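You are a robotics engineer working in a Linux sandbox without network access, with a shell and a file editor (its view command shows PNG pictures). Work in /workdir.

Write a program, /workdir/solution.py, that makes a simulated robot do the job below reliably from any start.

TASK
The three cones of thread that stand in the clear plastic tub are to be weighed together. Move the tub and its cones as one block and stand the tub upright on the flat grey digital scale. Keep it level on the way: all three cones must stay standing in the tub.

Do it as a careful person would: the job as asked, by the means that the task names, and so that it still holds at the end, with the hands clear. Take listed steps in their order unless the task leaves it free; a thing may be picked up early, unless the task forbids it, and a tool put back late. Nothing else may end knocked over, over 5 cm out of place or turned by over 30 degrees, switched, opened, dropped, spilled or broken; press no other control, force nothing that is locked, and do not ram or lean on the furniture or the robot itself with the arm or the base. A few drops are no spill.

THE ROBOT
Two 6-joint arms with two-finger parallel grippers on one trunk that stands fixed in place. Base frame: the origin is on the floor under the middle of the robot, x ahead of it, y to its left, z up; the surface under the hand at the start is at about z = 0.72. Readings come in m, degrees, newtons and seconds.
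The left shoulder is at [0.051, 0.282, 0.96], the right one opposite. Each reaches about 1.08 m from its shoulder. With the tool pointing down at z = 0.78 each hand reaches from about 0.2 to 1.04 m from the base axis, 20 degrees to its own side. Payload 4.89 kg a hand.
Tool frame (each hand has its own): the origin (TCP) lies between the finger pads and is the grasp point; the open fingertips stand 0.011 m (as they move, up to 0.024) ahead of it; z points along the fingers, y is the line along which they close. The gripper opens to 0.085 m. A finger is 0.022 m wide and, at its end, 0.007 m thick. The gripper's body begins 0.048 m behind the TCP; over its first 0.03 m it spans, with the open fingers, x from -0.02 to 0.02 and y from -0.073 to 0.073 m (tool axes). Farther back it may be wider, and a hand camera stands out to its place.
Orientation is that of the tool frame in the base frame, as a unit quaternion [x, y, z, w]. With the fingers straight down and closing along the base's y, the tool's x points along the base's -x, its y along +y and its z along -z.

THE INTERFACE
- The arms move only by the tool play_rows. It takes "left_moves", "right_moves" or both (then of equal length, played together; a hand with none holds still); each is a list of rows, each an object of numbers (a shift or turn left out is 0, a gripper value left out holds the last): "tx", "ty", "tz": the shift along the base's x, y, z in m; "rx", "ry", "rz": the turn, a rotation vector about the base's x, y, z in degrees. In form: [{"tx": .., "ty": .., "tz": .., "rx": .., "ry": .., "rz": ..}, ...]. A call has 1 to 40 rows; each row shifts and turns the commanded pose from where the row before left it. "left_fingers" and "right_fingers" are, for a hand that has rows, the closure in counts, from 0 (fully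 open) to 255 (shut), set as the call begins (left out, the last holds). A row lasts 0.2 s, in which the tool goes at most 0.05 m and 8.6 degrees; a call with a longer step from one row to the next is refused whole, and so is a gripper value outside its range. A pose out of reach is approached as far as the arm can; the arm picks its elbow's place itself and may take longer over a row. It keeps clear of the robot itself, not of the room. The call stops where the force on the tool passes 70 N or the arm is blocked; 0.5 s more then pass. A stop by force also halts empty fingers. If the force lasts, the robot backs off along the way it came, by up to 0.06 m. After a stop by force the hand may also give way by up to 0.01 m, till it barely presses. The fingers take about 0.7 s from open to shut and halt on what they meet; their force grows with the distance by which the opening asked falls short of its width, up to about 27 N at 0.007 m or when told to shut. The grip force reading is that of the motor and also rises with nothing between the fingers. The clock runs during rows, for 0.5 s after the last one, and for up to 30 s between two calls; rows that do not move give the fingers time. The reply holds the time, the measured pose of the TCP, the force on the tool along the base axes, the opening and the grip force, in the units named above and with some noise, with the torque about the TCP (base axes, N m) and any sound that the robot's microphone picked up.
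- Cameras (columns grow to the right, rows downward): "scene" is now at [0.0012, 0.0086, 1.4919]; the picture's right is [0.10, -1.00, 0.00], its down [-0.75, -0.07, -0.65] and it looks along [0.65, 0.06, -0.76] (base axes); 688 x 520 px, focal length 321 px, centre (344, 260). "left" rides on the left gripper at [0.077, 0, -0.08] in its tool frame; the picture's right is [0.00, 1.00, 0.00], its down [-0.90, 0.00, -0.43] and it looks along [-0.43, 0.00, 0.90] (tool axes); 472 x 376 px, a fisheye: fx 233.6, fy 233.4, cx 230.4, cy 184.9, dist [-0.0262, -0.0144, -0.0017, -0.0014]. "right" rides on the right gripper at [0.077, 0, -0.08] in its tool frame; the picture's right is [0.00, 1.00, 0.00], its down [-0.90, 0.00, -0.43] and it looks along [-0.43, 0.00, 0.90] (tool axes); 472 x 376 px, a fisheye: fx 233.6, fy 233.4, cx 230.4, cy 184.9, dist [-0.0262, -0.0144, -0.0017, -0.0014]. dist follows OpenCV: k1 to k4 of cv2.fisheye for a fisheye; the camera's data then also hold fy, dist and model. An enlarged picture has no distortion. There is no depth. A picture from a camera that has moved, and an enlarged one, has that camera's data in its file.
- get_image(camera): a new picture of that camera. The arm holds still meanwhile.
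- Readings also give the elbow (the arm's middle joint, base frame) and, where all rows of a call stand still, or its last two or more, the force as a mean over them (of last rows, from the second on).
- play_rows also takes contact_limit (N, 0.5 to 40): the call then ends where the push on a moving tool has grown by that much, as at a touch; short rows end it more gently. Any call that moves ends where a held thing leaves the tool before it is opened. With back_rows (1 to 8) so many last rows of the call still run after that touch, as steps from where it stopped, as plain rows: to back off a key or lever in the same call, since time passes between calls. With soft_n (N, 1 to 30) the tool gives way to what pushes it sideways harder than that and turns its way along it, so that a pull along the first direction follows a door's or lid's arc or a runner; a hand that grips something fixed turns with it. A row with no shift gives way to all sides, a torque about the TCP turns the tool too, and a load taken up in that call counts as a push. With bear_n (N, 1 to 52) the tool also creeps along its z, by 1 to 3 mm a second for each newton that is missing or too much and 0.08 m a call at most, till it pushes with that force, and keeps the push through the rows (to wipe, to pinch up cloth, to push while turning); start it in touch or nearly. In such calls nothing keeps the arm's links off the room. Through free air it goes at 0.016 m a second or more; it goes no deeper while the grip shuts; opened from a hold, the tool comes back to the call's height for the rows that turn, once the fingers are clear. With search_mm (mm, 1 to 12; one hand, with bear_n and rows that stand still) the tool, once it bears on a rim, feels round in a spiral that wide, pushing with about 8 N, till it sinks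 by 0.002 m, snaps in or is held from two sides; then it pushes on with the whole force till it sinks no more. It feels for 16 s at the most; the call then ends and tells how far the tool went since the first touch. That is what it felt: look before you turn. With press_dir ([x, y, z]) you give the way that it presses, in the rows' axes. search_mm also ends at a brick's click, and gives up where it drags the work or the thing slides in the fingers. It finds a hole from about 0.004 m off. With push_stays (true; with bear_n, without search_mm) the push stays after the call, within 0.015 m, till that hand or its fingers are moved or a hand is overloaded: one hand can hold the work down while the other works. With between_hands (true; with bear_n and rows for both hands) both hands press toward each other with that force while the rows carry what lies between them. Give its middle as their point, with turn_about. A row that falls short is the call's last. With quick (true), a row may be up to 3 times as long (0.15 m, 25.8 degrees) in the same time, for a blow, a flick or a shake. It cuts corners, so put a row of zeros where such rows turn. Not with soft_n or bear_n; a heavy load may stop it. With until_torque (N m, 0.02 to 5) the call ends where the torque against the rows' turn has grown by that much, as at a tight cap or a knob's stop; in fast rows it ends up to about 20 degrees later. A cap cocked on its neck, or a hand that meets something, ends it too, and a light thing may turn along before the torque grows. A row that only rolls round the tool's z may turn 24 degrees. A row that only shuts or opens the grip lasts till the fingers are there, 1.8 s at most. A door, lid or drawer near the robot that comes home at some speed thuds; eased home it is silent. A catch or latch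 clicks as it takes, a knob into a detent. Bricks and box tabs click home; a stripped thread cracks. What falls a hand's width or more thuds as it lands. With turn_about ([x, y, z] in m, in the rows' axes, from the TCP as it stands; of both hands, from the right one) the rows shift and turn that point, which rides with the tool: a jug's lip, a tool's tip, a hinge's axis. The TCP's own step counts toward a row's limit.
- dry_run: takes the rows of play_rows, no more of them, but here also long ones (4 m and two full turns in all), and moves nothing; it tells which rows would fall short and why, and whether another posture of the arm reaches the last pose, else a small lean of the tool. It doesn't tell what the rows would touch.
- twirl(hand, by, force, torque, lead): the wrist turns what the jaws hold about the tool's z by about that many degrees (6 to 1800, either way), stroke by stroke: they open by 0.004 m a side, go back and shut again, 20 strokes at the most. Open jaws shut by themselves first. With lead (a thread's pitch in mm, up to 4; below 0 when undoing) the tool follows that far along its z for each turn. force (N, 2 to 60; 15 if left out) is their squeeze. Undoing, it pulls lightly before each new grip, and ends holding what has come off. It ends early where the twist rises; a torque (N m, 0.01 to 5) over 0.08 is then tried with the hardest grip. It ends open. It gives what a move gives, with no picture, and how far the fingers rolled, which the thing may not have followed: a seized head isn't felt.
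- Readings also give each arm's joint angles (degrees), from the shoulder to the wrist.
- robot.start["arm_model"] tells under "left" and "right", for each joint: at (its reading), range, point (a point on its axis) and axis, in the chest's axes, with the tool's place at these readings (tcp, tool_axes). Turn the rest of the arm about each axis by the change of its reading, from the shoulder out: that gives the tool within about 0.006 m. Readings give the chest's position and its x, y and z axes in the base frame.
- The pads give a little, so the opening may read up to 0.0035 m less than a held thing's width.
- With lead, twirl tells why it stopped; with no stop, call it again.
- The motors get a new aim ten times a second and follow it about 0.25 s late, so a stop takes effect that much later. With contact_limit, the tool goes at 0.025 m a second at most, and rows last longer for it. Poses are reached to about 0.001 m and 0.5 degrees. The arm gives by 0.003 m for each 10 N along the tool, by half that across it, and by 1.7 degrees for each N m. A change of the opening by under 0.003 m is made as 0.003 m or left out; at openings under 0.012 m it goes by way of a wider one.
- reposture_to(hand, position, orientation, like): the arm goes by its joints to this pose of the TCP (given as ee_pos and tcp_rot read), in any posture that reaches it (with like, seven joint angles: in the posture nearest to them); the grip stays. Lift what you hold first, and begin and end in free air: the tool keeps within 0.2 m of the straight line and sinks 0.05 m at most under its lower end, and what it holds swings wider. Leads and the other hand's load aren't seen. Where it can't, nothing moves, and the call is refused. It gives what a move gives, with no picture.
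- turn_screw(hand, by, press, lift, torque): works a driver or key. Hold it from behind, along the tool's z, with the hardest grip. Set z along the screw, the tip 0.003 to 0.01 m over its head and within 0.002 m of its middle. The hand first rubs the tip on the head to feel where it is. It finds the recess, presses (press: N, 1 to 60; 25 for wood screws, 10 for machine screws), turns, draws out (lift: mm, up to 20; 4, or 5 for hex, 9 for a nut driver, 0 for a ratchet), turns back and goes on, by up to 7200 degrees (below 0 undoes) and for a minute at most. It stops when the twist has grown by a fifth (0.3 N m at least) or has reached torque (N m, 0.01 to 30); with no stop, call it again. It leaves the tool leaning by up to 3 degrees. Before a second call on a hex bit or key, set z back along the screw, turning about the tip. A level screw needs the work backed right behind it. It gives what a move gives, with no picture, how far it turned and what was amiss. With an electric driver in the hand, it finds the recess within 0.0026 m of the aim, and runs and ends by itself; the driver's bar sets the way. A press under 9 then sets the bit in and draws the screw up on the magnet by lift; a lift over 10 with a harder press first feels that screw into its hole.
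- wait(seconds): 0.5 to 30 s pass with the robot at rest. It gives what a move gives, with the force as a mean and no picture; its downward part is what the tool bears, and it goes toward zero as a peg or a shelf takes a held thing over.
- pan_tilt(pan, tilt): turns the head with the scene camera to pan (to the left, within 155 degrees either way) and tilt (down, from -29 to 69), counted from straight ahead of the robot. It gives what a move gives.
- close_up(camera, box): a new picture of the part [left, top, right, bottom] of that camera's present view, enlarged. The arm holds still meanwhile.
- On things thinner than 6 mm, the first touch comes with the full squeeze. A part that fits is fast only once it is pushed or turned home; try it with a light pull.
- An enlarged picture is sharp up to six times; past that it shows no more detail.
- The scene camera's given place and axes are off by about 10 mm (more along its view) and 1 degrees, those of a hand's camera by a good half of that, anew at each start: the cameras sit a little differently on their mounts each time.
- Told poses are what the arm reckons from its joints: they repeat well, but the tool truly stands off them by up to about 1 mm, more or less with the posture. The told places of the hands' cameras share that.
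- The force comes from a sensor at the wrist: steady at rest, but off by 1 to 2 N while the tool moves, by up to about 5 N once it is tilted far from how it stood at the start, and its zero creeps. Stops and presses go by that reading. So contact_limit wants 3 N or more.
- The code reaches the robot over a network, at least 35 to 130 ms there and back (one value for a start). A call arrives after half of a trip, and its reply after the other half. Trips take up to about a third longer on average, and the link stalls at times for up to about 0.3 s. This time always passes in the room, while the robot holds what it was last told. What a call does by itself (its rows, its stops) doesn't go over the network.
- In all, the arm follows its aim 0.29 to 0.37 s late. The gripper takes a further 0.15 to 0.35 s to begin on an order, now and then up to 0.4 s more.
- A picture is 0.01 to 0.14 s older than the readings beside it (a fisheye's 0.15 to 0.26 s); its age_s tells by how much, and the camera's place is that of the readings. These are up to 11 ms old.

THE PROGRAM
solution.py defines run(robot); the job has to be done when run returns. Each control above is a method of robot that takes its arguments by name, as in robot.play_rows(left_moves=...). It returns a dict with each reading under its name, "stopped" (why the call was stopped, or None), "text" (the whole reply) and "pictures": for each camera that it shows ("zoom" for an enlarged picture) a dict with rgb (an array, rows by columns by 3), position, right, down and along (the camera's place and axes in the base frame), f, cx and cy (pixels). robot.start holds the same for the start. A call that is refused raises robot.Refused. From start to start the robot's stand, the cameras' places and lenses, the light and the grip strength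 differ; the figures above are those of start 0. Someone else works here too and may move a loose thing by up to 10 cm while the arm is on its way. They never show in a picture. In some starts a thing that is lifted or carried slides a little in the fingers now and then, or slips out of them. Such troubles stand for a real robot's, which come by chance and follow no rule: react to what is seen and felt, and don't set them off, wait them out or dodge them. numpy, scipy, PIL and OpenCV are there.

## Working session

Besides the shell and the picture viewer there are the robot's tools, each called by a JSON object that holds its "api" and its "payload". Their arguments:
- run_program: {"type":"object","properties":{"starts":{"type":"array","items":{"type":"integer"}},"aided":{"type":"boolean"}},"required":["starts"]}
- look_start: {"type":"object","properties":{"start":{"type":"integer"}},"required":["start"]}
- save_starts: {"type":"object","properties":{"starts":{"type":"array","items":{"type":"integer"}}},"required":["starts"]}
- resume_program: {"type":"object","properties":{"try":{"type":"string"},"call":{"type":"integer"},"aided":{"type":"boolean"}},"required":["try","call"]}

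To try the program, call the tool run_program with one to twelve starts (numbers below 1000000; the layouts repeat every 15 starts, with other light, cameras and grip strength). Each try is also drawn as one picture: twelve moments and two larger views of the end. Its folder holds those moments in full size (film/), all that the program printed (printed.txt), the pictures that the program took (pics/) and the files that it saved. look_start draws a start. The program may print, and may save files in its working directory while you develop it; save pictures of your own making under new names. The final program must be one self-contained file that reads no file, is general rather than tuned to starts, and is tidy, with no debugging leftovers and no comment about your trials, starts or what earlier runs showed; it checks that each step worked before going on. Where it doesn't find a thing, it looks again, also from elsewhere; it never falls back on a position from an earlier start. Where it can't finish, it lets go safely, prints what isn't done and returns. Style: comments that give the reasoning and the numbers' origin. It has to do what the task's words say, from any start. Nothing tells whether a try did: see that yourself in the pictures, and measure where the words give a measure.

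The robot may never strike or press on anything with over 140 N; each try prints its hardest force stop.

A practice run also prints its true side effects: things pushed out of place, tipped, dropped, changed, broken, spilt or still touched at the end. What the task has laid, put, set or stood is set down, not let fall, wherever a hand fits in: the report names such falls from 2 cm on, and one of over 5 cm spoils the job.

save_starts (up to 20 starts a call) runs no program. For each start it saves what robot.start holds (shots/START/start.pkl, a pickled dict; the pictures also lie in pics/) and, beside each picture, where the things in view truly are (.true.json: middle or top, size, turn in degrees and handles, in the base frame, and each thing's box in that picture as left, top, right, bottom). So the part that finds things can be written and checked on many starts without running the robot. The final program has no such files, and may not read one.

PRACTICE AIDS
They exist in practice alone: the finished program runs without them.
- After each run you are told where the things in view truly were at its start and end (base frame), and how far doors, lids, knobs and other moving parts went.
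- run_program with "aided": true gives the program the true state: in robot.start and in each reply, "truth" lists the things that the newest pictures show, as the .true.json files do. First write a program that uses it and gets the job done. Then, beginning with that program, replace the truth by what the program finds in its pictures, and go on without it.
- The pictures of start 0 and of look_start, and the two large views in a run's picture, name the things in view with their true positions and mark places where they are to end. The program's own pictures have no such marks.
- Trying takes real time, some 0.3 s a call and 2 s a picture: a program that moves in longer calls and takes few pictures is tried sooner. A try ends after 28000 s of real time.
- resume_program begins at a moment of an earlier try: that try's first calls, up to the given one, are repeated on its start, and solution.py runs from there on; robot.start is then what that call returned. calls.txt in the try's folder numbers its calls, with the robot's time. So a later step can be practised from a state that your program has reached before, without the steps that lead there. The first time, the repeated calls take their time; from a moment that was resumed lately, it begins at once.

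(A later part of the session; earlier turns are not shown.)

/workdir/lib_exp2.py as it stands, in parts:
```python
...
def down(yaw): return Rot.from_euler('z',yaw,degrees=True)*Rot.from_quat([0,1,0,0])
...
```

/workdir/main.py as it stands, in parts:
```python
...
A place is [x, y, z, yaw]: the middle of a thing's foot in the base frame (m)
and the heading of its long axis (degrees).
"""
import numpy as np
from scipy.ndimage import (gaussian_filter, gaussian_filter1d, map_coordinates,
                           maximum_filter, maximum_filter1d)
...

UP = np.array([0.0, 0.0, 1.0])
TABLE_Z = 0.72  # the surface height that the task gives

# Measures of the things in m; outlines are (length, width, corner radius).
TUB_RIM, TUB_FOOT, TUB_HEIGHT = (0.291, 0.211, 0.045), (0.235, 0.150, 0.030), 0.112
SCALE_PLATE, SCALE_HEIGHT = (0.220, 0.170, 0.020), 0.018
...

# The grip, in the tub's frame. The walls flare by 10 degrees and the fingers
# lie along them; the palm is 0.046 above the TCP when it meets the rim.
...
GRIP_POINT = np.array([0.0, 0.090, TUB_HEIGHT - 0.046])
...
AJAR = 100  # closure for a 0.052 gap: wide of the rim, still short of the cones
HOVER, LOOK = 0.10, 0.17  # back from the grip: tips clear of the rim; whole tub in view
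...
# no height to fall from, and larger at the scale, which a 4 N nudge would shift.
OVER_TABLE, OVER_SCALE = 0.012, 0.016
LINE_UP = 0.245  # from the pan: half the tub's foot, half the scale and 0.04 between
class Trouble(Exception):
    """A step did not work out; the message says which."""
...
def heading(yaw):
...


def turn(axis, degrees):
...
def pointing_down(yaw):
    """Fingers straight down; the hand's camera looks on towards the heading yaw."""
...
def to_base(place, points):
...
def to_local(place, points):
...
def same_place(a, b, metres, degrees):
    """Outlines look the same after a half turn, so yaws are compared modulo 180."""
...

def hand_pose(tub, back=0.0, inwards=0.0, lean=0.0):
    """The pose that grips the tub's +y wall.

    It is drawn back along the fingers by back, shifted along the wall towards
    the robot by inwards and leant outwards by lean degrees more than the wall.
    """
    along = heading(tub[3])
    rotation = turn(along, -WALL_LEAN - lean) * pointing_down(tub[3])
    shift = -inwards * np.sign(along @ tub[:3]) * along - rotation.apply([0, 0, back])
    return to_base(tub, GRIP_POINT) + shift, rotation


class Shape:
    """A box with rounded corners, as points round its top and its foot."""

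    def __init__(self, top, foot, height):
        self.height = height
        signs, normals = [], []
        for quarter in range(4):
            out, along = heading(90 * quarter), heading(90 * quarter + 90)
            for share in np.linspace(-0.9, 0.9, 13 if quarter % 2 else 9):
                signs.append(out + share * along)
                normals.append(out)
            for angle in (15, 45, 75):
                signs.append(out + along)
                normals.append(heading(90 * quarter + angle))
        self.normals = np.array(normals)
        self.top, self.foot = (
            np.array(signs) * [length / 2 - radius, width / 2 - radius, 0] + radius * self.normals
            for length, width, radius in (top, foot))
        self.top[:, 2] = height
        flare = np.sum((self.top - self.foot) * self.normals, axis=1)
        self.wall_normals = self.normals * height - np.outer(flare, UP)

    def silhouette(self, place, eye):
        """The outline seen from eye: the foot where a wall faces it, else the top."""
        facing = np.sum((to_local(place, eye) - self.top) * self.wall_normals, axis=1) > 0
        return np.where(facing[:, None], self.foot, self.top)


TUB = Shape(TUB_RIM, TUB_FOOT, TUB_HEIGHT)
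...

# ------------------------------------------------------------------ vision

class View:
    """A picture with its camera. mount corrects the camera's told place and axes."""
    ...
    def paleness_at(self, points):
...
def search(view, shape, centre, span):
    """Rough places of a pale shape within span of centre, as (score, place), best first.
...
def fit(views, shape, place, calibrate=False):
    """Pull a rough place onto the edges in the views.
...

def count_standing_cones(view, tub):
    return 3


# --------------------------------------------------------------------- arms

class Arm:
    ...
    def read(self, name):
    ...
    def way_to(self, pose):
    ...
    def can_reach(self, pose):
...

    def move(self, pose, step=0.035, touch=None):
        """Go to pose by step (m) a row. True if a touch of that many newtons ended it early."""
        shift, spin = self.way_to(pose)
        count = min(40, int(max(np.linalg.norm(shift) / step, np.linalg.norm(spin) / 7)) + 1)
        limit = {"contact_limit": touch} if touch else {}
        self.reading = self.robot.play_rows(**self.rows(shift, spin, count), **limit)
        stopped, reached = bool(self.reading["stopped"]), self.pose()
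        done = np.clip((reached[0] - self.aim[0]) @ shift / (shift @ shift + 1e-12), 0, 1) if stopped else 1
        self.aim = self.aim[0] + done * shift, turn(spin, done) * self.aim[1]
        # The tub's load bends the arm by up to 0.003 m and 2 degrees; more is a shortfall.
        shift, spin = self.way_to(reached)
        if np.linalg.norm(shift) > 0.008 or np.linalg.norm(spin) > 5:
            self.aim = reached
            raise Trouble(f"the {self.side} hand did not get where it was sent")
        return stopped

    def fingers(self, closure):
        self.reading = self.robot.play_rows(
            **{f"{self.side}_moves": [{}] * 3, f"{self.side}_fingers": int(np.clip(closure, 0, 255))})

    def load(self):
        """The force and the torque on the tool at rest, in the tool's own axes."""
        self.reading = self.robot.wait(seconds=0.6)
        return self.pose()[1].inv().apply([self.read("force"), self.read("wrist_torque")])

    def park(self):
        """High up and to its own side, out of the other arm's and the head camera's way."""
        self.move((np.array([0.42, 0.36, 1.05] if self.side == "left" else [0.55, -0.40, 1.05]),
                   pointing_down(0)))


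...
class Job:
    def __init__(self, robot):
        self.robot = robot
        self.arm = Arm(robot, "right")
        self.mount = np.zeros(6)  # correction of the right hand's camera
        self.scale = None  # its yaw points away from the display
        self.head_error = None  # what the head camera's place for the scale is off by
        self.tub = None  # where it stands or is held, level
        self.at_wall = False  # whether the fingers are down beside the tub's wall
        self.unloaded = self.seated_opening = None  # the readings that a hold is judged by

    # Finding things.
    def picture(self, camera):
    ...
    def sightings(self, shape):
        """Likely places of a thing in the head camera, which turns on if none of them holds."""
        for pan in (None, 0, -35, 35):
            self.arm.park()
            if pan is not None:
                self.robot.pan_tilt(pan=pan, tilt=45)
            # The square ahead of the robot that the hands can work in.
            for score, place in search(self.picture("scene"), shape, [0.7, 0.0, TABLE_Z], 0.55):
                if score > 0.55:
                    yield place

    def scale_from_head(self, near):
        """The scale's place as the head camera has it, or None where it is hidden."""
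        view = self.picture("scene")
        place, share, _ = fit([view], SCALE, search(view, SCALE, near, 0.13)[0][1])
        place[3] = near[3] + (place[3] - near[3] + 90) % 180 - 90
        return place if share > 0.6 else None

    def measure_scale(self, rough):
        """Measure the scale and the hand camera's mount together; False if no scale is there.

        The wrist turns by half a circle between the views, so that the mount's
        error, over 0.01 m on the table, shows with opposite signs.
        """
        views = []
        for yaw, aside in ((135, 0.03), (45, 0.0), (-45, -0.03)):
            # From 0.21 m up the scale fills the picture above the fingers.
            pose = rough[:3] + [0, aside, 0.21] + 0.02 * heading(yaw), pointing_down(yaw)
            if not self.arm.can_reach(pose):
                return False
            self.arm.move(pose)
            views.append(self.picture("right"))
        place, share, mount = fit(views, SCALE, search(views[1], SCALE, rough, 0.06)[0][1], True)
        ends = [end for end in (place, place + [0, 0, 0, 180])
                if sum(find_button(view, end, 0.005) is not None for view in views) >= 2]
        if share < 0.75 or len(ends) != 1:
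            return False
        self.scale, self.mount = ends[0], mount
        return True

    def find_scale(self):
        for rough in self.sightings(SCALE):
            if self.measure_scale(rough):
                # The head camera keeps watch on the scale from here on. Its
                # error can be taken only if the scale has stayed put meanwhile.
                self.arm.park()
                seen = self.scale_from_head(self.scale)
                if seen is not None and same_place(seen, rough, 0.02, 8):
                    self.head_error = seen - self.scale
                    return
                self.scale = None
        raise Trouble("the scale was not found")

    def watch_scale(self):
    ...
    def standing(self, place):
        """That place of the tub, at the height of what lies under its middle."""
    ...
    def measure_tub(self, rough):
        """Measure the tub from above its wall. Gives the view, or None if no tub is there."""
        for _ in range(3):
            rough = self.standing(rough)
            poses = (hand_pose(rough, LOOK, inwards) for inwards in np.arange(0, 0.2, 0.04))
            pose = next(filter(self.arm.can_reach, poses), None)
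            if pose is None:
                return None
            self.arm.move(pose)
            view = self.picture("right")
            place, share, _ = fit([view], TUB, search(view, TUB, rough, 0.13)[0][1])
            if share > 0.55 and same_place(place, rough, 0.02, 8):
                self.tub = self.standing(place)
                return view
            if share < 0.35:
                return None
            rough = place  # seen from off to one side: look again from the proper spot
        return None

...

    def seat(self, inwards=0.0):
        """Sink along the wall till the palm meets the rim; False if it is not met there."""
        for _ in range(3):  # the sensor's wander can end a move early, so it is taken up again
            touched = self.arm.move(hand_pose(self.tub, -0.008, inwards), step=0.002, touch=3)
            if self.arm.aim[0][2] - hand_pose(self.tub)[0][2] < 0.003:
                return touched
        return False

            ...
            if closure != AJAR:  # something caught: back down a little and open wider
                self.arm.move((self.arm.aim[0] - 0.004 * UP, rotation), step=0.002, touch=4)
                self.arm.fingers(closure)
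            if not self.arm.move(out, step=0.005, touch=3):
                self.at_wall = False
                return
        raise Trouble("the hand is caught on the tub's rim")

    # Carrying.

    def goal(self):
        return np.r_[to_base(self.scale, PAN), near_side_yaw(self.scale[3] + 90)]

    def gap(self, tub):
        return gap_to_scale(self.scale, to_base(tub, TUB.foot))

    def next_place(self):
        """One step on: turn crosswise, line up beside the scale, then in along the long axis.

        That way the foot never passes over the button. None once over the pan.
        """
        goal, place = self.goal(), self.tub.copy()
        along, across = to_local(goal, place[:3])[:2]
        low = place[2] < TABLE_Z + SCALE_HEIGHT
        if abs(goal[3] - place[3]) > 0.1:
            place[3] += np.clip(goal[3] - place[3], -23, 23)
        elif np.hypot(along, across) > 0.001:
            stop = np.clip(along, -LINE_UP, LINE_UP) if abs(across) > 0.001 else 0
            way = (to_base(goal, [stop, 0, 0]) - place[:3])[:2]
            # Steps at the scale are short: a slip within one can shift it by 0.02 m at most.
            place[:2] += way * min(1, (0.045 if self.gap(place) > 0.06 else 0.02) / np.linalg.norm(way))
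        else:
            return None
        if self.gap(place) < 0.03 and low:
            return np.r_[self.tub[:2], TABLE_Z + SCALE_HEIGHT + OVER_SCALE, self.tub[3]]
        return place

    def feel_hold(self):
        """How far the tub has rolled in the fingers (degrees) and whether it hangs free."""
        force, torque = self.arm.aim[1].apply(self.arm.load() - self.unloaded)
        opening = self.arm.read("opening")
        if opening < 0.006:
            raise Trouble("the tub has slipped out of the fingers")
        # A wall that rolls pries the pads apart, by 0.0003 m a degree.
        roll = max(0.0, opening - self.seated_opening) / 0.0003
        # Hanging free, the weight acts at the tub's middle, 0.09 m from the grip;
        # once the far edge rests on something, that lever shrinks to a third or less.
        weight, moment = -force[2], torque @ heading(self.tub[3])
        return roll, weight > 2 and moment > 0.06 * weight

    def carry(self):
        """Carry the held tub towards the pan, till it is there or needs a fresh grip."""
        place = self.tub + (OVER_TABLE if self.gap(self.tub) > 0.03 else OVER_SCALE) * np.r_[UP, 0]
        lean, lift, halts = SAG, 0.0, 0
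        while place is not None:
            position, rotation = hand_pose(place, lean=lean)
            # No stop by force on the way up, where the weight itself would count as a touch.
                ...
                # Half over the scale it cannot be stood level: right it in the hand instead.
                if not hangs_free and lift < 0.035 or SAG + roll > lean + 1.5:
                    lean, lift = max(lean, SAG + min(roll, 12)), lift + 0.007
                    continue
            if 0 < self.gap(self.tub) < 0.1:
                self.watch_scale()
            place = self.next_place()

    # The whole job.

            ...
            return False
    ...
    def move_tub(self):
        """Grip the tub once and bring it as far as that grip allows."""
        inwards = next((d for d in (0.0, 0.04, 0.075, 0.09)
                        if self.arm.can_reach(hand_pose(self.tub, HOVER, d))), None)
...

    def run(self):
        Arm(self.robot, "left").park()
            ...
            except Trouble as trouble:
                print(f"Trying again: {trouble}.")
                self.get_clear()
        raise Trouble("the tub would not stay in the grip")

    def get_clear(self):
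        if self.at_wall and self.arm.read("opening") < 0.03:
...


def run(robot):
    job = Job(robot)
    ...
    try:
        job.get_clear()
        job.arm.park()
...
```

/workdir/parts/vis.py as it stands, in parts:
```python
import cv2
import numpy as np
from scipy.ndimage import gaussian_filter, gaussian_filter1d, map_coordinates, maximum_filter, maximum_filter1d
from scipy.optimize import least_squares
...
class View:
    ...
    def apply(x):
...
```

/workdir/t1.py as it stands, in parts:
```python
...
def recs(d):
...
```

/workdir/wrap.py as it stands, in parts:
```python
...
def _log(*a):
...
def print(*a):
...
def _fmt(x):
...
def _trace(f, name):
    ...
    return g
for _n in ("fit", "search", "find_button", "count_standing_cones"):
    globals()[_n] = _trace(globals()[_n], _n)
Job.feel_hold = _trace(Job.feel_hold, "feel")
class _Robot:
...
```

View /tmp/a.png

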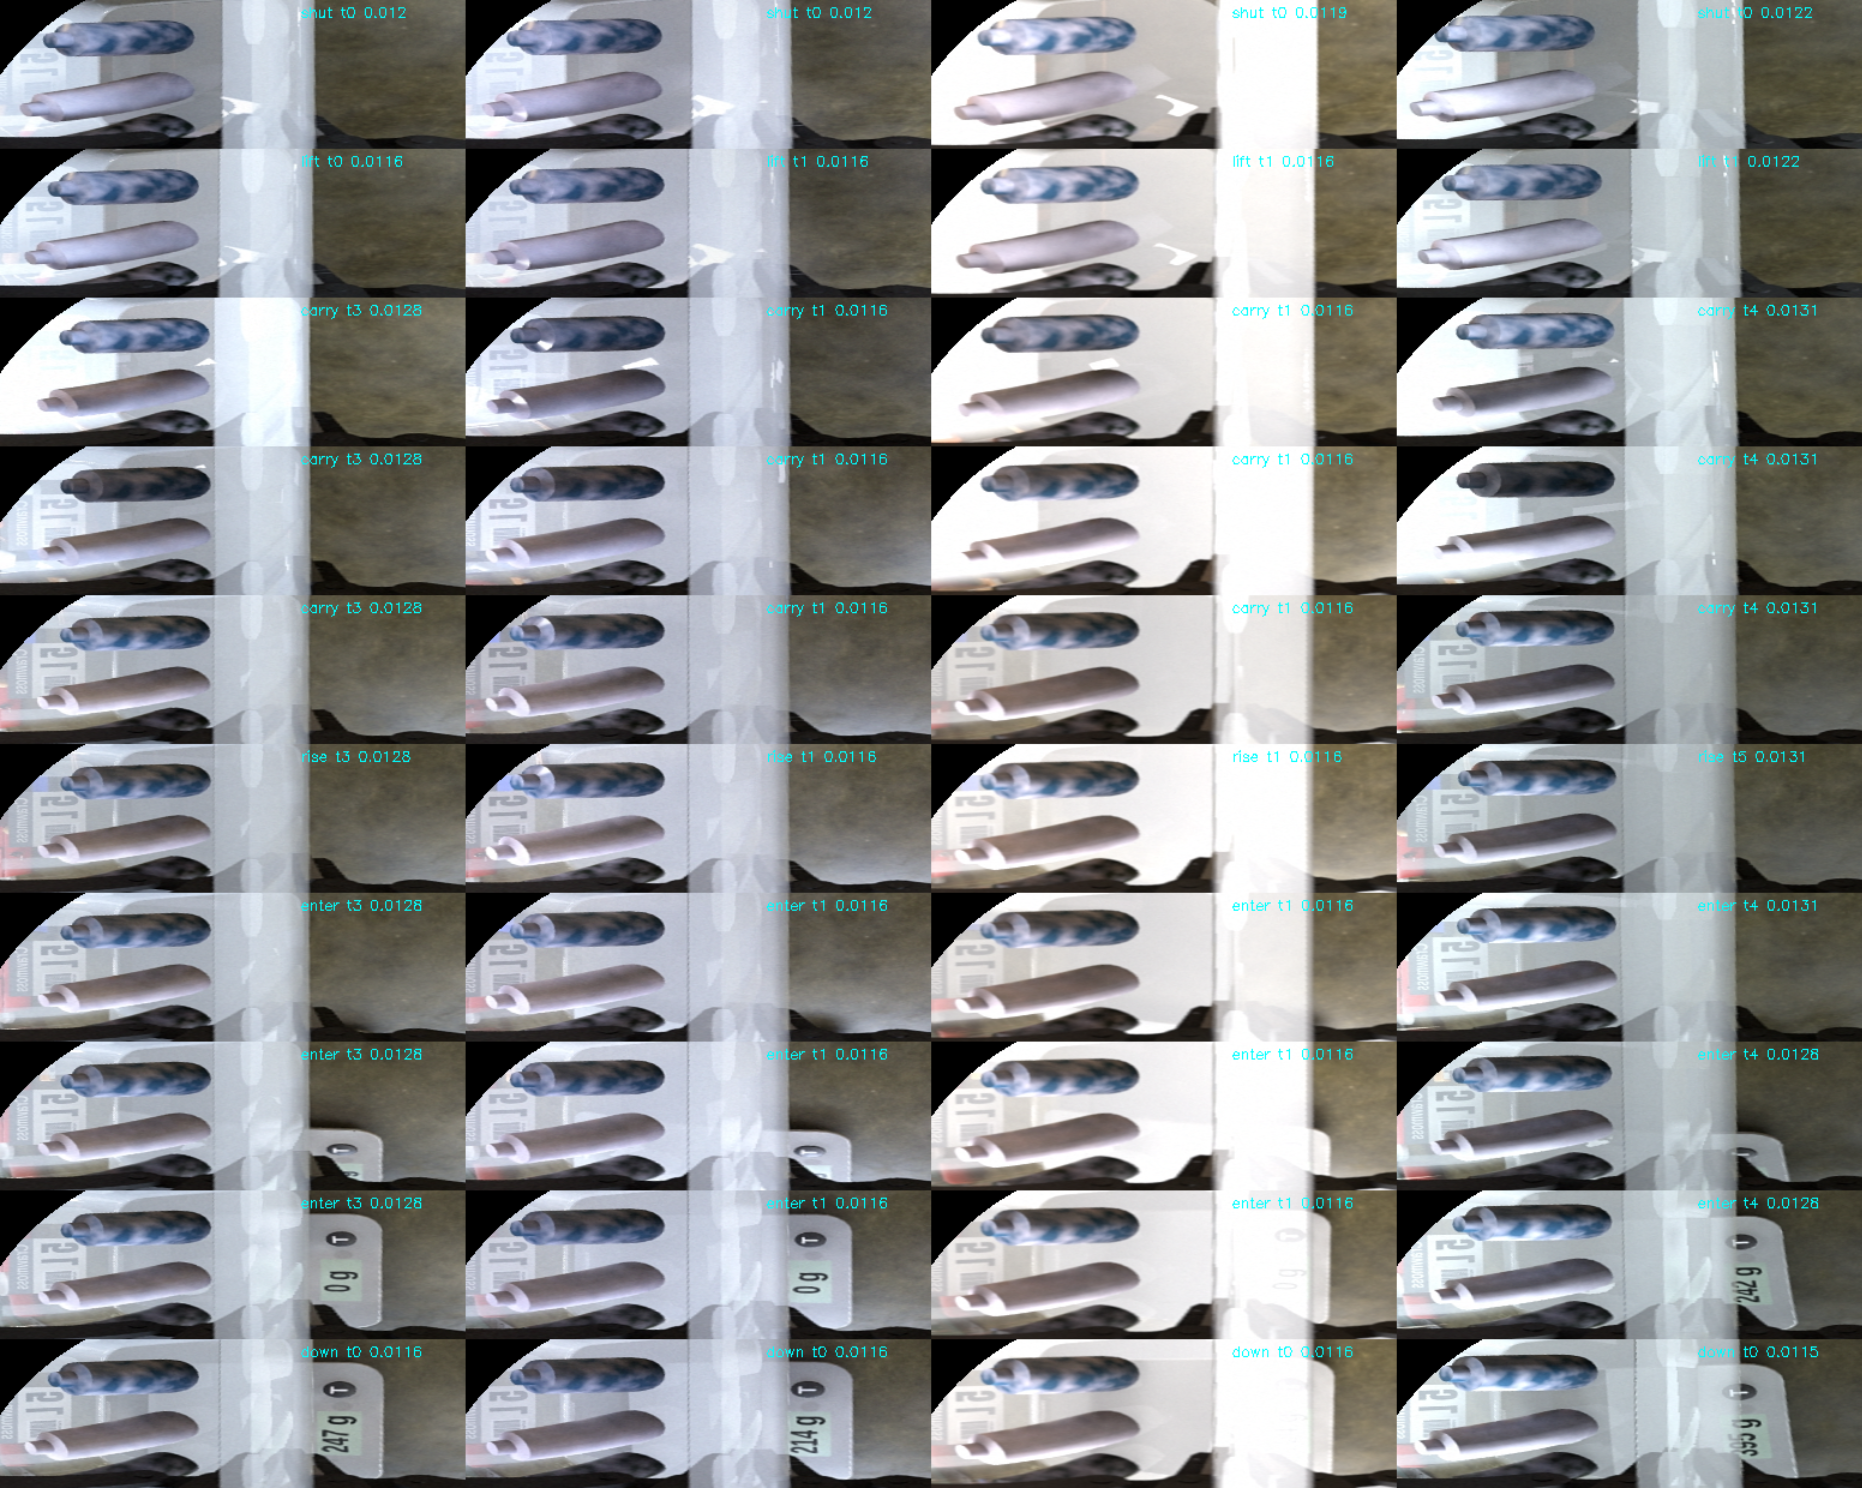

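```bash
cd /workdir && cat > t3.py <<'E'
import sys,json,glob,re,time,numpy as np,cv2,dev
from main import *
from t1 import recs
CELL=0.0015
def cone_edges(view, origin, attitude, margin):
    xs=np.arange(-0.10-margin[0]*CELL,0.03+margin[0]*CELL,CELL)[:87+2*margin[0]]; zs=(np.arange(-margin[1],74+margin[1]))*CELL-0.012
    X,Z=np.meshgrid(xs,zs)
    pts=np.dstack([X,0*X,Z])-GRIP_POINT
    im=np.log(view.paleness_at(pts@attitude.as_matrix().T+origin))
    g=gaussian_filter(im,0.8,order=(0,1))+1j*gaussian_filter(im,0.8,order=(1,0))
    f=np.nan_to_num(g**2/(np.abs(g)**2+0.03**2))
    return np.dstack([f.real,f.imag]).astype(np.float32)
def frame(p,R):
    return np.array(p), R*hand_pose(np.zeros(4))[1].inv()
def settle(ref,view,p,R):
    o,A=frame(p,R); best=(-1,)
    for roll in np.arange(-4,17,1.0):
        for pitch in np.arange(-8,9,2.0):
            m=(10,28)
            s=cv2.matchTemplate(cone_edges(view,o,A*Rotation.from_euler('xy',[roll,pitch],degrees=True),m),ref,cv2.TM_CCORR_NORMED)
            j,i=np.unravel_index(s.argmax(),s.shape)
            best=max(best,(s.max(),roll,pitch,(i-m[0])*CELL*1000,(j-m[1])*CELL*1000))
    return best
def rot_of(pic):
    r,d,a=pic['right'],pic['down'],pic['along']
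    M=np.array([r,d,a]).T@np.array([[0,1,0],[-0.902,0,-0.431],[-0.431,0,0.902]]); R=Rotation.from_matrix(M)
    return pic['position']-R.apply([0.077,0,-0.08]),R
if __name__=='__main__':
  for s in (3,5,9,11):
    for r in recs(f'runs/009_start{s}'):
        if r['cam']=='right' and r['tag'] in('shut','lift','carry','rise','enter','down'):
            v=View(dev.load(r['f'])); p,R=r['st']['right_ee_pos'],Rotation.from_quat(r['st']['right_tcp_rot']); t=r['T']['closet tub']
            if r['tag']=='shut': ref=cone_edges(v,*frame(p,R),(0,0)); print(s); continue
            t0=time.time(); b=settle(ref,v,p,R); o,A=frame(p,R)
            B=A*Rotation.from_euler('xy',b[1:3],degrees=True); sh=np.array([b[3],0,b[4]])/1000
            foot=(B.apply(TUB.foot-GRIP_POINT+sh)+o)[:,2].min(); top=(B.apply(TUB.top-GRIP_POINT+sh)+o)[:,2].max()
            print('   %-6s score %.2f roll %3.0f pitch %2.0f along %4.1f up %5.1f'%((r['tag'],)+b),'| tilt %.1f foot %.3f top %.3f |'%(np.degrees(np.arccos(B.apply(UP)[2])),foot,top),t['tilt'],t['foot_top_z'],'%.1fs'%(time.time()-t0))
E
python t3.py
```

```text
3
   lift   score 0.87 roll   1 pitch  0 along  0.0 up  -1.5 | tilt 0.8 foot 0.731 top 0.845 | 0 [0.731, 0.845] 0.7s
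   carry  score 0.69 roll   5 pitch  0 along  0.0 up  -1.5 | tilt 3.1 foot 0.722 top 0.844 | 3 [0.721, 0.844] 0.7s
   carry  score 0.58 roll   5 pitch  0 along  0.0 up  -1.5 | tilt 2.9 foot 0.723 top 0.844 | 3 [0.721, 0.845] 0.7s
   carry  score 0.57 roll   5 pitch  0 along  1.5 up  -1.5 | tilt 2.7 foot 0.723 top 0.844 | 3 [0.722, 0.844] 0.6s
   rise   score 0.58 roll   6 pitch  0 along  0.0 up   0.0 | tilt 3.6 foot 0.741 top 0.864 | 3 [0.741, 0.863] 0.5s
   enter  score 0.56 roll   5 pitch  0 along  0.0 up  -1.5 | tilt 2.9 foot 0.742 top 0.863 | 3 [0.74, 0.864] 0.6s
   enter  score 0.55 roll   6 pitch  0 along  0.0 up   0.0 | tilt 3.9 foot 0.740 top 0.864 | 3 [0.739, 0.863] 0.6s
   enter  score 0.57 roll   5 pitch  0 along  1.5 up  -3.0 | tilt 2.9 foot 0.740 top 0.862 | 3 [0.74, 0.863] 0.5s
   down   score 0.57 roll   1 pitch  0 along  0.0 up  -1.5 | tilt 0.3 foot 0.737 top 0.851 | 0 [0.738, 0.85] 0.6s
5
   lift   score 0.88 roll   1 pitch  0 along  0.0 up   0.0 | tilt 0.9 foot 0.732 top 0.847 | 1 [0.732, 0.847] 0.5s
   carry  score 0.68 roll   1 pitch  0 along  0.0 up   0.0 | tilt 1.1 foot 0.733 top 0.848 | 1 [0.732, 0.847] 0.6s
   carry  score 0.63 roll   1 pitch  0 along  0.0 up   0.0 | tilt 1.1 foot 0.733 top 0.848 | 1 [0.732, 0.848] 0.6s
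   carry  score 0.61 roll   0 pitch  0 along  0.0 up  -1.5 | tilt 2.4 foot 0.731 top 0.851 | 1 [0.731, 0.848] 0.6s
   rise   score 0.61 roll   0 pitch  0 along  0.0 up  -1.5 | tilt 2.4 foot 0.750 top 0.870 | 1 [0.75, 0.867] 0.6s
   enter  score 0.63 roll   0 pitch  0 along  0.0 up  -1.5 | tilt 2.4 foot 0.750 top 0.870 | 1 [0.751, 0.867] 0.6s
   enter  score 0.61 roll   1 pitch  0 along  0.0 up   0.0 | tilt 1.4 foot 0.751 top 0.868 | 1 [0.75, 0.867] 0.7s
   enter  score 0.59 roll   1 pitch  0 along  0.0 up   0.0 | tilt 1.4 foot 0.751 top 0.868 | 1 [0.751, 0.867] 0.6s
   down   score 0.62 roll   1 pitch  0 along  0.0 up   0.0 | tilt 0.3 foot 0.738 top 0.851 | 0 [0.738, 0.85] 0.6s
9
   lift   score 0.90 roll   1 pitch  0 along  0.0 up   0.0 | tilt 0.9 foot 0.732 top 0.848 | 1 [0.731, 0.847] 0.7s
   carry  score 0.69 roll   1 pitch  0 along  0.0 up   0.0 | tilt 1.1 foot 0.732 top 0.848 | 1 [0.732, 0.848] 0.7s
   carry  score 0.54 roll   1 pitch  0 along  0.0 up   0.0 | tilt 1.0 foot 0.733 top 0.849 | 1 [0.732, 0.848] 0.6s
   carry  score 0.55 roll   1 pitch  0 along  0.0 up   0.0 | tilt 1.2 foot 0.733 top 0.849 | 1 [0.732, 0.849] 0.7s
   rise   score 0.55 roll   1 pitch  0 along  0.0 up  -1.5 | tilt 1.0 foot 0.750 top 0.866 | 1 [0.751, 0.867] 0.7s
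   enter  score 0.56 roll   1 pitch  0 along  0.0 up   0.0 | tilt 1.0 foot 0.752 top 0.867 | 1 [0.751, 0.867] 0.7s
   enter  score 0.53 roll   1 pitch  0 along  0.0 up  -1.5 | tilt 1.0 foot 0.751 top 0.866 | 1 [0.752, 0.867] 0.7s
   enter  score 0.53 roll   0 pitch  0 along  0.0 up  -3.0 | tilt 2.0 foot 0.750 top 0.868 | 1 [0.752, 0.867] 0.7s
   down   score 0.53 roll   1 pitch  0 along  0.0 up  -1.5 | tilt 0.2 foot 0.737 top 0.849 | 0 [0.738, 0.85] 0.6s
11
   lift   score 0.90 roll   2 pitch  0 along  0.0 up  -1.5 | tilt 0.5 foot 0.730 top 0.844 | 1 [0.729, 0.845] 0.7s
   carry  score 0.66 roll   6 pitch  0 along  0.0 up  -1.5 | tilt 3.9 foot 0.720 top 0.844 | 4 [0.718, 0.845] 0.8s
   carry  score 0.50 roll   6 pitch  0 along  0.0 up  -3.0 | tilt 3.8 foot 0.719 top 0.843 | 4 [0.718, 0.845] 0.7s
   carry  score 0.51 roll   6 pitch  0 along  0.0 up  -3.0 | tilt 4.0 foot 0.719 top 0.844 | 4 [0.718, 0.845] 0.7s
   rise   score 0.51 roll   7 pitch  0 along  0.0 up  -1.5 | tilt 5.3 foot 0.735 top 0.864 | 5 [0.733, 0.864] 0.7s
   enter  score 0.49 roll   7 pitch  0 along -1.5 up  -1.5 | tilt 4.6 foot 0.738 top 0.865 | 4 [0.735, 0.865] 0.7s
   enter  score 0.48 roll   5 pitch  0 along -1.5 up  -3.0 | tilt 3.2 foot 0.740 top 0.862 | 4 [0.735, 0.865] 0.7s
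   enter  score 0.48 roll   5 pitch  2 along  0.0 up  -4.5 | tilt 3.6 foot 0.735 top 0.863 | 4 [0.735, 0.865] 0.7s
   down   score 0.52 roll   1 pitch  0 along  0.0 up   0.0 | tilt 0.2 foot 0.739 top 0.852 | 0 [0.738, 0.85] 0.8s/workdir/t3.py:11: RuntimeWarning: invalid value encountered in divide
  f=np.nan_to_num(g**2/(np.abs(g)**2+0.03**2))
```

```bash
cd /workdir && cat > t4.py <<'E'
from t3 import *
import warnings; warnings.simplefilter('ignore')
for s in (5,7,4,6,10,0):
    F=sorted(glob.glob(f'runs/007_start{s}/pics/0*_right.png'))[2:]
    T=[re.search(r'tilt (\d+) (\[[^\]]*\])',l).groups() for l in open(f'runs/007_start{s}/printed.txt') if ' tub [' in l][1:]
    print(s)
    for i,(f,t) in enumerate(zip(F[:7],T)):
        v=View(dev.load(f)); p,R=rot_of(v.picture)
        if i==0: ref=cone_edges(v,*frame(p,R),(0,0)); continue
        if s in (10,0,6) and i not in (3,5): continue
        b=settle(ref,v,p,R); o,A=frame(p,R)
        B=A*Rotation.from_euler('xy',b[1:3],degrees=True); sh=np.array([b[3],0,b[4]-3.5])/1000
        foot=(B.apply(TUB.foot-GRIP_POINT+sh)+o)[:,2].min(); top=(B.apply(TUB.top-GRIP_POINT+sh)+o)[:,2].max()
        print('   score %.2f roll %3.0f pitch %2.0f along %4.1f up %5.1f'%(b),'| tilt %.1f foot %.3f top %.3f |'%(np.degrees(np.arccos(B.apply(UP)[2])),foot,top),t)
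E
python t4.py
```

```text
5
   score 0.65 roll   6 pitch  0 along -1.5 up -21.0 | tilt 3.1 foot 0.725 top 0.847 | ('5', '[0.717, 0.849]')
   score 0.59 roll   5 pitch  0 along  0.0 up -19.5 | tilt 2.1 foot 0.730 top 0.849 | ('6', '[0.717, 0.85]')
   score 0.49 roll   6 pitch  0 along -1.5 up -18.0 | tilt 2.7 foot 0.730 top 0.851 | ('5', '[0.719, 0.851]')
   score 0.53 roll   5 pitch  0 along -3.0 up -18.0 | tilt 2.1 foot 0.731 top 0.852 | ('5', '[0.716, 0.854]')
   score 0.53 roll   5 pitch  2 along -3.0 up -18.0 | tilt 3.0 foot 0.730 top 0.857 | ('5', '[0.715, 0.859]')
   score 0.49 roll  -1 pitch  0 along -3.0 up -15.0 | tilt 2.5 foot 0.726 top 0.847 | ('1', '[0.719, 0.838]')
7
   score 0.73 roll   3 pitch  0 along  0.0 up  -6.0 | tilt 0.7 foot 0.751 top 0.866 | ('7', '[0.717, 0.852]')
   score 0.57 roll   3 pitch  0 along -3.0 up -22.5 | tilt 0.5 foot 0.731 top 0.845 | ('5', '[0.717, 0.849]')
   score 0.49 roll   4 pitch  0 along -7.5 up -21.0 | tilt 1.2 foot 0.730 top 0.846 | ('5', '[0.717, 0.852]')
   score 0.42 roll   5 pitch  2 along -12.0 up -19.5 | tilt 2.9 foot 0.727 top 0.853 | ('5', '[0.716, 0.857]')
   score 0.30 roll  -4 pitch  8 along -15.0 up -31.5 | tilt 10.6 foot 0.717 top 0.880 | ('11', '[0.715, 0.88]')
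   score 0.30 roll  -1 pitch  8 along -13.5 up -36.0 | tilt 7.6 foot 0.692 top 0.841 | ('2', '[0.719, 0.841]')
4
   score 0.77 roll  -1 pitch  0 along  0.0 up  -1.5 | tilt 3.9 foot 0.755 top 0.879 | ('1', '[0.753, 0.87]')
   score 0.63 roll  -1 pitch  0 along  0.0 up  -1.5 | tilt 3.9 foot 0.755 top 0.880 | ('1', '[0.754, 0.871]')
   score 0.53 roll  -2 pitch  0 along  0.0 up  -4.5 | tilt 5.0 foot 0.753 top 0.880 | ('1', '[0.754, 0.871]')
   score 0.39 roll  -2 pitch  0 along -1.5 up  -4.5 | tilt 5.0 foot 0.752 top 0.880 | ('1', '[0.754, 0.871]')
   score 0.44 roll   3 pitch  0 along  0.0 up  -6.0 | tilt 0.4 foot 0.749 top 0.863 | ('3', '[0.742, 0.867]')
   score 0.44 roll  -2 pitch  0 along  0.0 up  -4.5 | tilt 3.6 foot 0.736 top 0.859 | ('0', '[0.738, 0.85]')
6
   score 0.56 roll   6 pitch  0 along  0.0 up  -4.5 | tilt 3.0 foot 0.742 top 0.863 | ('5', '[0.735, 0.867]')
   score 0.54 roll   6 pitch  0 along  0.0 up  -4.5 | tilt 2.8 foot 0.742 top 0.863 | ('5', '[0.735, 0.867]')
10
   score 0.58 roll   0 pitch  0 along  0.0 up  -1.5 | tilt 3.0 foot 0.754 top 0.876 | ('1', '[0.754, 0.872]')
   score 0.51 roll   0 pitch  0 along  0.0 up  -1.5 | tilt 2.9 foot 0.754 top 0.875 | ('1', '[0.754, 0.871]')
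0
   score 0.62 roll   0 pitch  0 along  0.0 up  -3.0 | tilt 2.9 foot 0.753 top 0.874 | ('1', '[0.754, 0.87]')
   score 0.49 roll   0 pitch  0 along -1.5 up  -3.0 | tilt 3.0 foot 0.753 top 0.874 | ('1', '[0.754, 0.87]')
```

```bash
cd /workdir && python - <<'E'
s=open('main.py').read()
def rep(a,b,cnt=1):
    global s
    assert s.count(a)>=1,a
    s=s.replace(a,b)
def between(a,b,new):
    global s
    i=s.index(a); j=s.index(b,i); s=s[:i]+new+s[j:]
rep('import numpy as np\nfrom scipy.nd','import cv2\nimport numpy as np\nfrom scipy.nd')
rep('''and the heading of its long axis (degrees).
''','''and the heading of its long axis (degrees). A hold is [along, up, roll, pitch]:
how the tub has shifted (m) and turned (degrees) from its seat in the hand.
''')
between('# The grip, in the tub','AJAR = ','''# The grip, in the tub's frame. The palm is 0.046 above the TCP when it meets the
# rim. The fingers point down and lie along the wall, which flares by 10 degrees.
GRIP_POINT = np.array([0.0, 0.090, TUB_HEIGHT - 0.046])
GRIP_ROTATION = Rotation.from_euler("x", -10, degrees=True) * Rotation.from_quat([0, 1, 0, 0])
SEATED = np.zeros(4)
WRIST_GIVE = np.array([0, 0, 0.9, 0])  # 1.7 degrees a N m, under the tub's 0.5 N m
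''')
rep('UP = np.array([0.0, 0.0, 1.0])\n','UP = np.array([0.0, 0.0, 1.0])\nRIGHT_SHOULDER = np.array([0.051, -0.282, 0.96])\n')
rep('OVER_TABLE, OVER_SCALE = 0.012, 0.016','OVER_TABLE, OVER_SCALE = 0.012, 0.015')
between('def hand_pose(','class Shape','''def hand_pose(tub, hold=SEATED, back=0.0):
    """The pose that has the tub level at that place, drawn back along the fingers by back."""
    slant = Rotation.from_euler("xy", hold[2:], degrees=True)
    rotation = turn(UP, tub[3]) * slant.inv() * GRIP_ROTATION
    return to_base(tub, GRIP_POINT - [hold[0], 0, hold[1]]) - rotation.apply([0, 0, back]), rotation


def held_points(pose, hold, points):
    """Where points of the tub's frame lie in the base frame while the hand is at pose."""
    attitude = pose[1] * GRIP_ROTATION.inv() * Rotation.from_euler("xy", hold[2:], degrees=True)
    return pose[0] + (points - GRIP_POINT + [hold[0], 0, hold[1]]) @ attitude.as_matrix().T


def off_middle(tub, distance):
    """The hold that lies so far from the wall's middle, towards the robot."""
    return SEATED + [distance * np.sign(heading(tub[3]) @ (tub[:3] - RIGHT_SHOULDER)), 0, 0, 0]


''')
between('def count_standing_cones','# ------------------------------------------------------------------'+'--- arms','''CELL = 0.0015  # the grid on which cones are compared: about a pixel at their distance


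def cone_edges(view, pose, hold, xs, zs):
    """The edges in the upright plane along the tub's middle, where the cones stand.

    xs and zs are ranges of cells. Only an edge's direction is kept (as the
    doubled angle), not its sign or strength, which change with the light.
    """
    x, z = np.meshgrid(np.arange(*xs) * CELL, np.arange(*zs) * CELL)
    image = np.log(view.paleness_at(held_points(pose, hold, np.dstack([x, 0 * x, z]))))
    dx, dz = (np.nan_to_num(gaussian_filter(image, 0.8, order=order)) for order in ((0, 1), (1, 0)))
    edges = np.dstack([dx * dx - dz * dz, 2 * dx * dz]) / (dx * dx + dz * dz + 0.03 ** 2)[..., None]
    return edges.astype(np.float32)


def measure_hold(seated_view, seated_pose, view, pose):
    """The hold that best explains how the cones have moved since the grip, and its match (0 to 1).

    The cones are the one opaque mark on the clear tub. The two that the
    fingers do not hide lie from -0.10 to 0.03 m along it.
    """
    pattern = cone_edges(seated_view, seated_pose, SEATED, (-67, 20), (-8, 66))
    best, best_match = SEATED, 0.0
    for roll in range(-4, 21):
        for pitch in range(-10, 11, 2):
            # 10 more cells to either side and 28 below cover a slide till the rim is at the pads.
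            edges = cone_edges(view, pose, np.array([0, 0, roll, pitch]), (-77, 30), (-36, 68))
            _, match, _, (column, row) = cv2.minMaxLoc(cv2.matchTemplate(edges, pattern, cv2.TM_CCORR_NORMED))
            if match > best_match:
                best, best_match = np.array([(column - 10) * CELL, (row - 28) * CELL, roll, pitch]), match
    return best, best_match


def count_standing_cones(view, tub):
    return -1


''')
between('        # The tub\'s load bends the arm','    def fingers(','''        # The tub's load bends the arm by up to 0.003 m and 2 degrees; more is a shortfall.
        shift, spin = self.way_to(reached)
        short = np.linalg.norm(shift) > 0.008 or np.linalg.norm(spin) > 5
        if short or self.read("opening") > 0.018:  # an empty hand is where it is commanded
            self.aim = reached
        if short:
            raise Trouble(f"the {self.side} hand did not get where it was sent")
        return stopped

''')
between('    def load(self)','    def park(','')
rep('''        self.unloaded = self.seated_opening = None  # the readings that a hold is judged by
''','''        self.hold = SEATED
''')
between('            # The square ahead of','    def scale_from_head','''            view = self.picture("scene")
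            # The square ahead of the robot that the hands can work in. An outline
            # scores 0.8 or more; clutter that matches two of its sides, less than 0.7.
            for score, place in search(view, shape, [0.7, 0.0, TABLE_Z], 0.55):
                if score > 0.7:
                    yield fit([view], shape, place)[0]

''')
rep('return place if share > 0.6 else None','return place if share > 0.5 else None')
between('        views = []\n        for yaw, aside','        place, share, mount = fit(views','''        views = []
        lean_axis = np.cross(UP, RIGHT_SHOULDER - rough[:3])
        leans = [turn(lean_axis / np.linalg.norm(lean_axis), degrees) for degrees in (0, 10, 20, 30)]
        for yaw, aside in ((135, -0.03), (45, 0.0), (-45, 0.03)):
            # From 0.21 m up the scale fills the picture above the fingers.
            # Where that is out of reach, the view leans towards the shoulder.
            offset = 0.02 * heading(yaw) + [0, aside, 0.21]
            pose = self.arm.first_in_reach(
                (rough[:3] + lean.apply(offset), lean * pointing_down(yaw)) for lean in leans)
            if pose is None:
                return False
            self.arm.move(pose)
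            views.append(self.picture("right"))
''')
rep('''    def move(self, pose''','''    def first_in_reach(self, poses):
        return next(filter(self.can_reach, poses), None)

    def move(self, pose''')
rep('same_place(seen, rough, 0.02, 8)','same_place(seen, rough, 0.008, 4)')
rep('''            poses = (hand_pose(rough, LOOK, inwards) for inwards in np.arange(0, 0.2, 0.04))
            pose = next(filter(self.arm.can_reach, poses), None)
''','''            pose = self.arm.first_in_reach(
                hand_pose(rough, off_middle(rough, distance), LOOK) for distance in np.arange(0, 0.2, 0.04))
''')
between('    def seat(','    # Carrying.','''    def seat(self):
        """Sink along the wall till the palm meets the rim; False if it is not met there."""
        self.hold = self.hold * [1, 0, 0, 0]
        for _ in range(3):  # the sensor's wander can end a move early, so it is taken up again
            touched = self.arm.move(hand_pose(self.tub, self.hold, -0.008), step=0.002, touch=3)
            if self.arm.aim[0][2] < self.tub[2] + GRIP_POINT[2] + 0.003:
                return touched
        return False

    def take_hold(self):
        self.arm.fingers(AJAR)
        self.arm.move(hand_pose(self.tub, self.hold, HOVER))
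        place, share, _ = fit([self.picture("right")], TUB, self.tub)
        if share < 0.35 or not same_place(place, self.tub, 0.01, 4):
            raise Trouble("the tub is no longer where it was seen")
        self.at_wall = True
        if self.arm.move(hand_pose(self.tub, self.hold, 0.012), step=0.005, touch=4) or not self.seat():
            raise Trouble("the hand did not seat on the tub's rim")
        self.arm.fingers(255)
        if not 0.008 < self.arm.read("opening") < 0.016:  # the wall reads 0.012
            raise Trouble("the fingers did not close on the tub's wall")

    def let_go(self):
        """Stand a held tub on what is under it, open and draw the hand out."""
        if not self.at_wall:
            return
        if 0.006 < self.arm.read("opening") < 0.03:
            self.tub = self.standing(self.tub)
            # 8 N is the tub's 5.3 N handed over and a light push: then the whole foot is down.
            self.arm.move(hand_pose(self.tub, self.hold, -0.006), step=0.003, touch=8)
            # After a slide the rim's lip lies on the outer pad, which would drag the tub as it
            # opens. So loosen by 0.008 m (3000 counts a metre) and sink to full depth first.
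            self.arm.fingers(255 - 3000 * (self.arm.read("opening") + 0.008))
            self.seat()
        start, rotation = self.arm.aim
        clear = start - rotation.apply([0, 0, self.tub[2] + GRIP_POINT[2] + HOVER - start[2]]), rotation
        for closure in (AJAR, AJAR - 25, AJAR - 50):
            self.arm.fingers(closure)
            if not self.arm.move(clear, step=0.005, touch=3):
                self.at_wall = False
                return
            # A finger has caught the lip: give it back and open wider.
            self.arm.move((self.arm.aim[0] - 0.006 * UP, rotation), step=0.002, touch=4)
        raise Trouble("the hand is caught on the tub's rim")

''')
between('    def next_place(','    # The whole job.','''    def next_place(self):
        """One step on: turn crosswise, line up beside the scale, then in along the long axis.

        That way the foot never passes over the button. None once over the pan.
        """
        goal, place = self.goal(), self.tub.copy()
        if same_place(place, goal, 0.004, 3):
            return None
        place[3] += np.clip(goal[3] - place[3], -23, 23)
        if abs(goal[3] - self.tub[3]) < 3:
            along, across = to_local(goal, place[:3])[:2]
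            stop = np.clip(along, -LINE_UP, LINE_UP) if abs(across) > 0.006 else 0
            way = (to_base(goal, [stop, 0, 0]) - place[:3])[:2]
            # Steps at the scale are short: a slip within one can shift it by 0.02 m at most.
            place[:2] += way * min(1, (0.045 if self.gap(place) > 0.06 else 0.02) / np.linalg.norm(way))
        at_scale = min(self.gap(place), self.gap(self.tub)) < 0.03
        place[2] = TABLE_Z + (SCALE_HEIGHT + OVER_SCALE if at_scale else OVER_TABLE)
        return place

    def check_hold(self, seated):
        """Bring hold and tub up to date (z: the foot's lowest point). False if the grip is poor."""
        if self.arm.read("opening") < 0.006:
            raise Trouble("the tub has slipped out of the fingers")
        hold, match = measure_hold(*seated, self.picture("right"), self.arm.pose())
        if match > 0.25:  # the same cones in another light match by about 0.5
            self.hold = hold
        middle, end = held_points(self.arm.pose(), self.hold, np.array([[0, 0, 0], [0.1, 0, 0]]))
        yaw = np.degrees(np.arctan2(*(end - middle)[1::-1]))
        self.tub = np.r_[middle[:2], held_points(self.arm.pose(), self.hold, TUB.foot)[:, 2].min(), yaw]
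        # A weak grip lets the wall roll by up to 8 degrees, till the rim meets a finger's link.
        # That is only to be levelled; a tub that has left the palm can swing and slide on.
        return match > 0.25 and hold[1] > -0.009 and hold[2] < 11 and abs(hold[3]) < 5

    def carry(self):
        """Carry the held tub towards the pan, till it is there or needs a fresh grip."""
        seated = self.picture("right"), self.arm.pose()
        halts = 0
        for _ in range(60):  # about 25 steps are needed
            place = self.next_place()
            if place is None:
                return
            if self.tub[2] < place[2] - 0.006:
                # Rise and level on the spot first. No stop by touch: the weight would count as one.
                place = np.r_[self.tub[:2], place[2], self.tub[3]]
                self.arm.move(hand_pose(place, self.hold + WRIST_GIVE), step=0.004)
            else:
                halted = self.arm.move(hand_pose(place, self.hold + WRIST_GIVE), step=0.005, touch=4)
                halts = halts + 1 if halted else 0
            if halts > 3:
                raise Trouble("something is in the tub's way")
            # Half over the scale the tub cannot be stood level; there it is righted in the hand.
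            if not self.check_hold(seated) and (self.gap(self.tub) > 0.005
                                                or same_place(self.tub, self.goal(), 0.04, 10)):
                print("The tub has slid in the fingers; setting it down for a fresh grip.")
                return
            if 0 < self.gap(self.tub) < 0.1:
                self.watch_scale()
        raise Trouble("the tub makes no headway")

''')
between('        inwards = next(','    def run(self)','''        holds = (off_middle(self.tub, distance) for distance in (0.0, 0.04, 0.075, 0.09))
        hold = next((hold for hold in holds if self.arm.can_reach(hand_pose(self.tub, hold, HOVER))), None)
        if hold is None:
            raise Trouble("the tub is out of reach")
        self.hold = hold
        self.take_hold()
        if hold[0]:
            # Held off its middle it would tip, so it is only drawn nearer along the table.
            self.tub[:3] -= (hold[0] + 0.02 * np.sign(hold[0])) * heading(self.tub[3])
            self.arm.move(hand_pose(self.tub, hold), step=0.004, touch=10)
        else:
            self.carry()

''')
rep('''                print(f"Trying again: {trouble}.")
                self.get_clear()
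''','''                print(f"Trying again: {trouble}.")
            self.let_go()
''')
between('    def get_clear(','def run(robot)','\n')
rep('job.get_clear()','job.let_go()')
open('main.py','w').write(s)
w=open('wrap.py').read()
w=w.replace('"count_standing_cones")','"count_standing_cones", "measure_hold")').replace('Job.feel_hold = _trace(Job.feel_hold, "feel")','''_ch = Job.check_hold
def _c(self, *a):
    r = _ch(self, *a); _log("    check", r, _fmt(self.tub), "gap %.3f" % self.gap(self.tub)); return r
Job.check_hold = _c''')
open('wrap.py','w').write(w)
E
cat main.py wrap.py > solution.py; python -c "import solution" && rm -f log.txt
```

```text
(no output)
```

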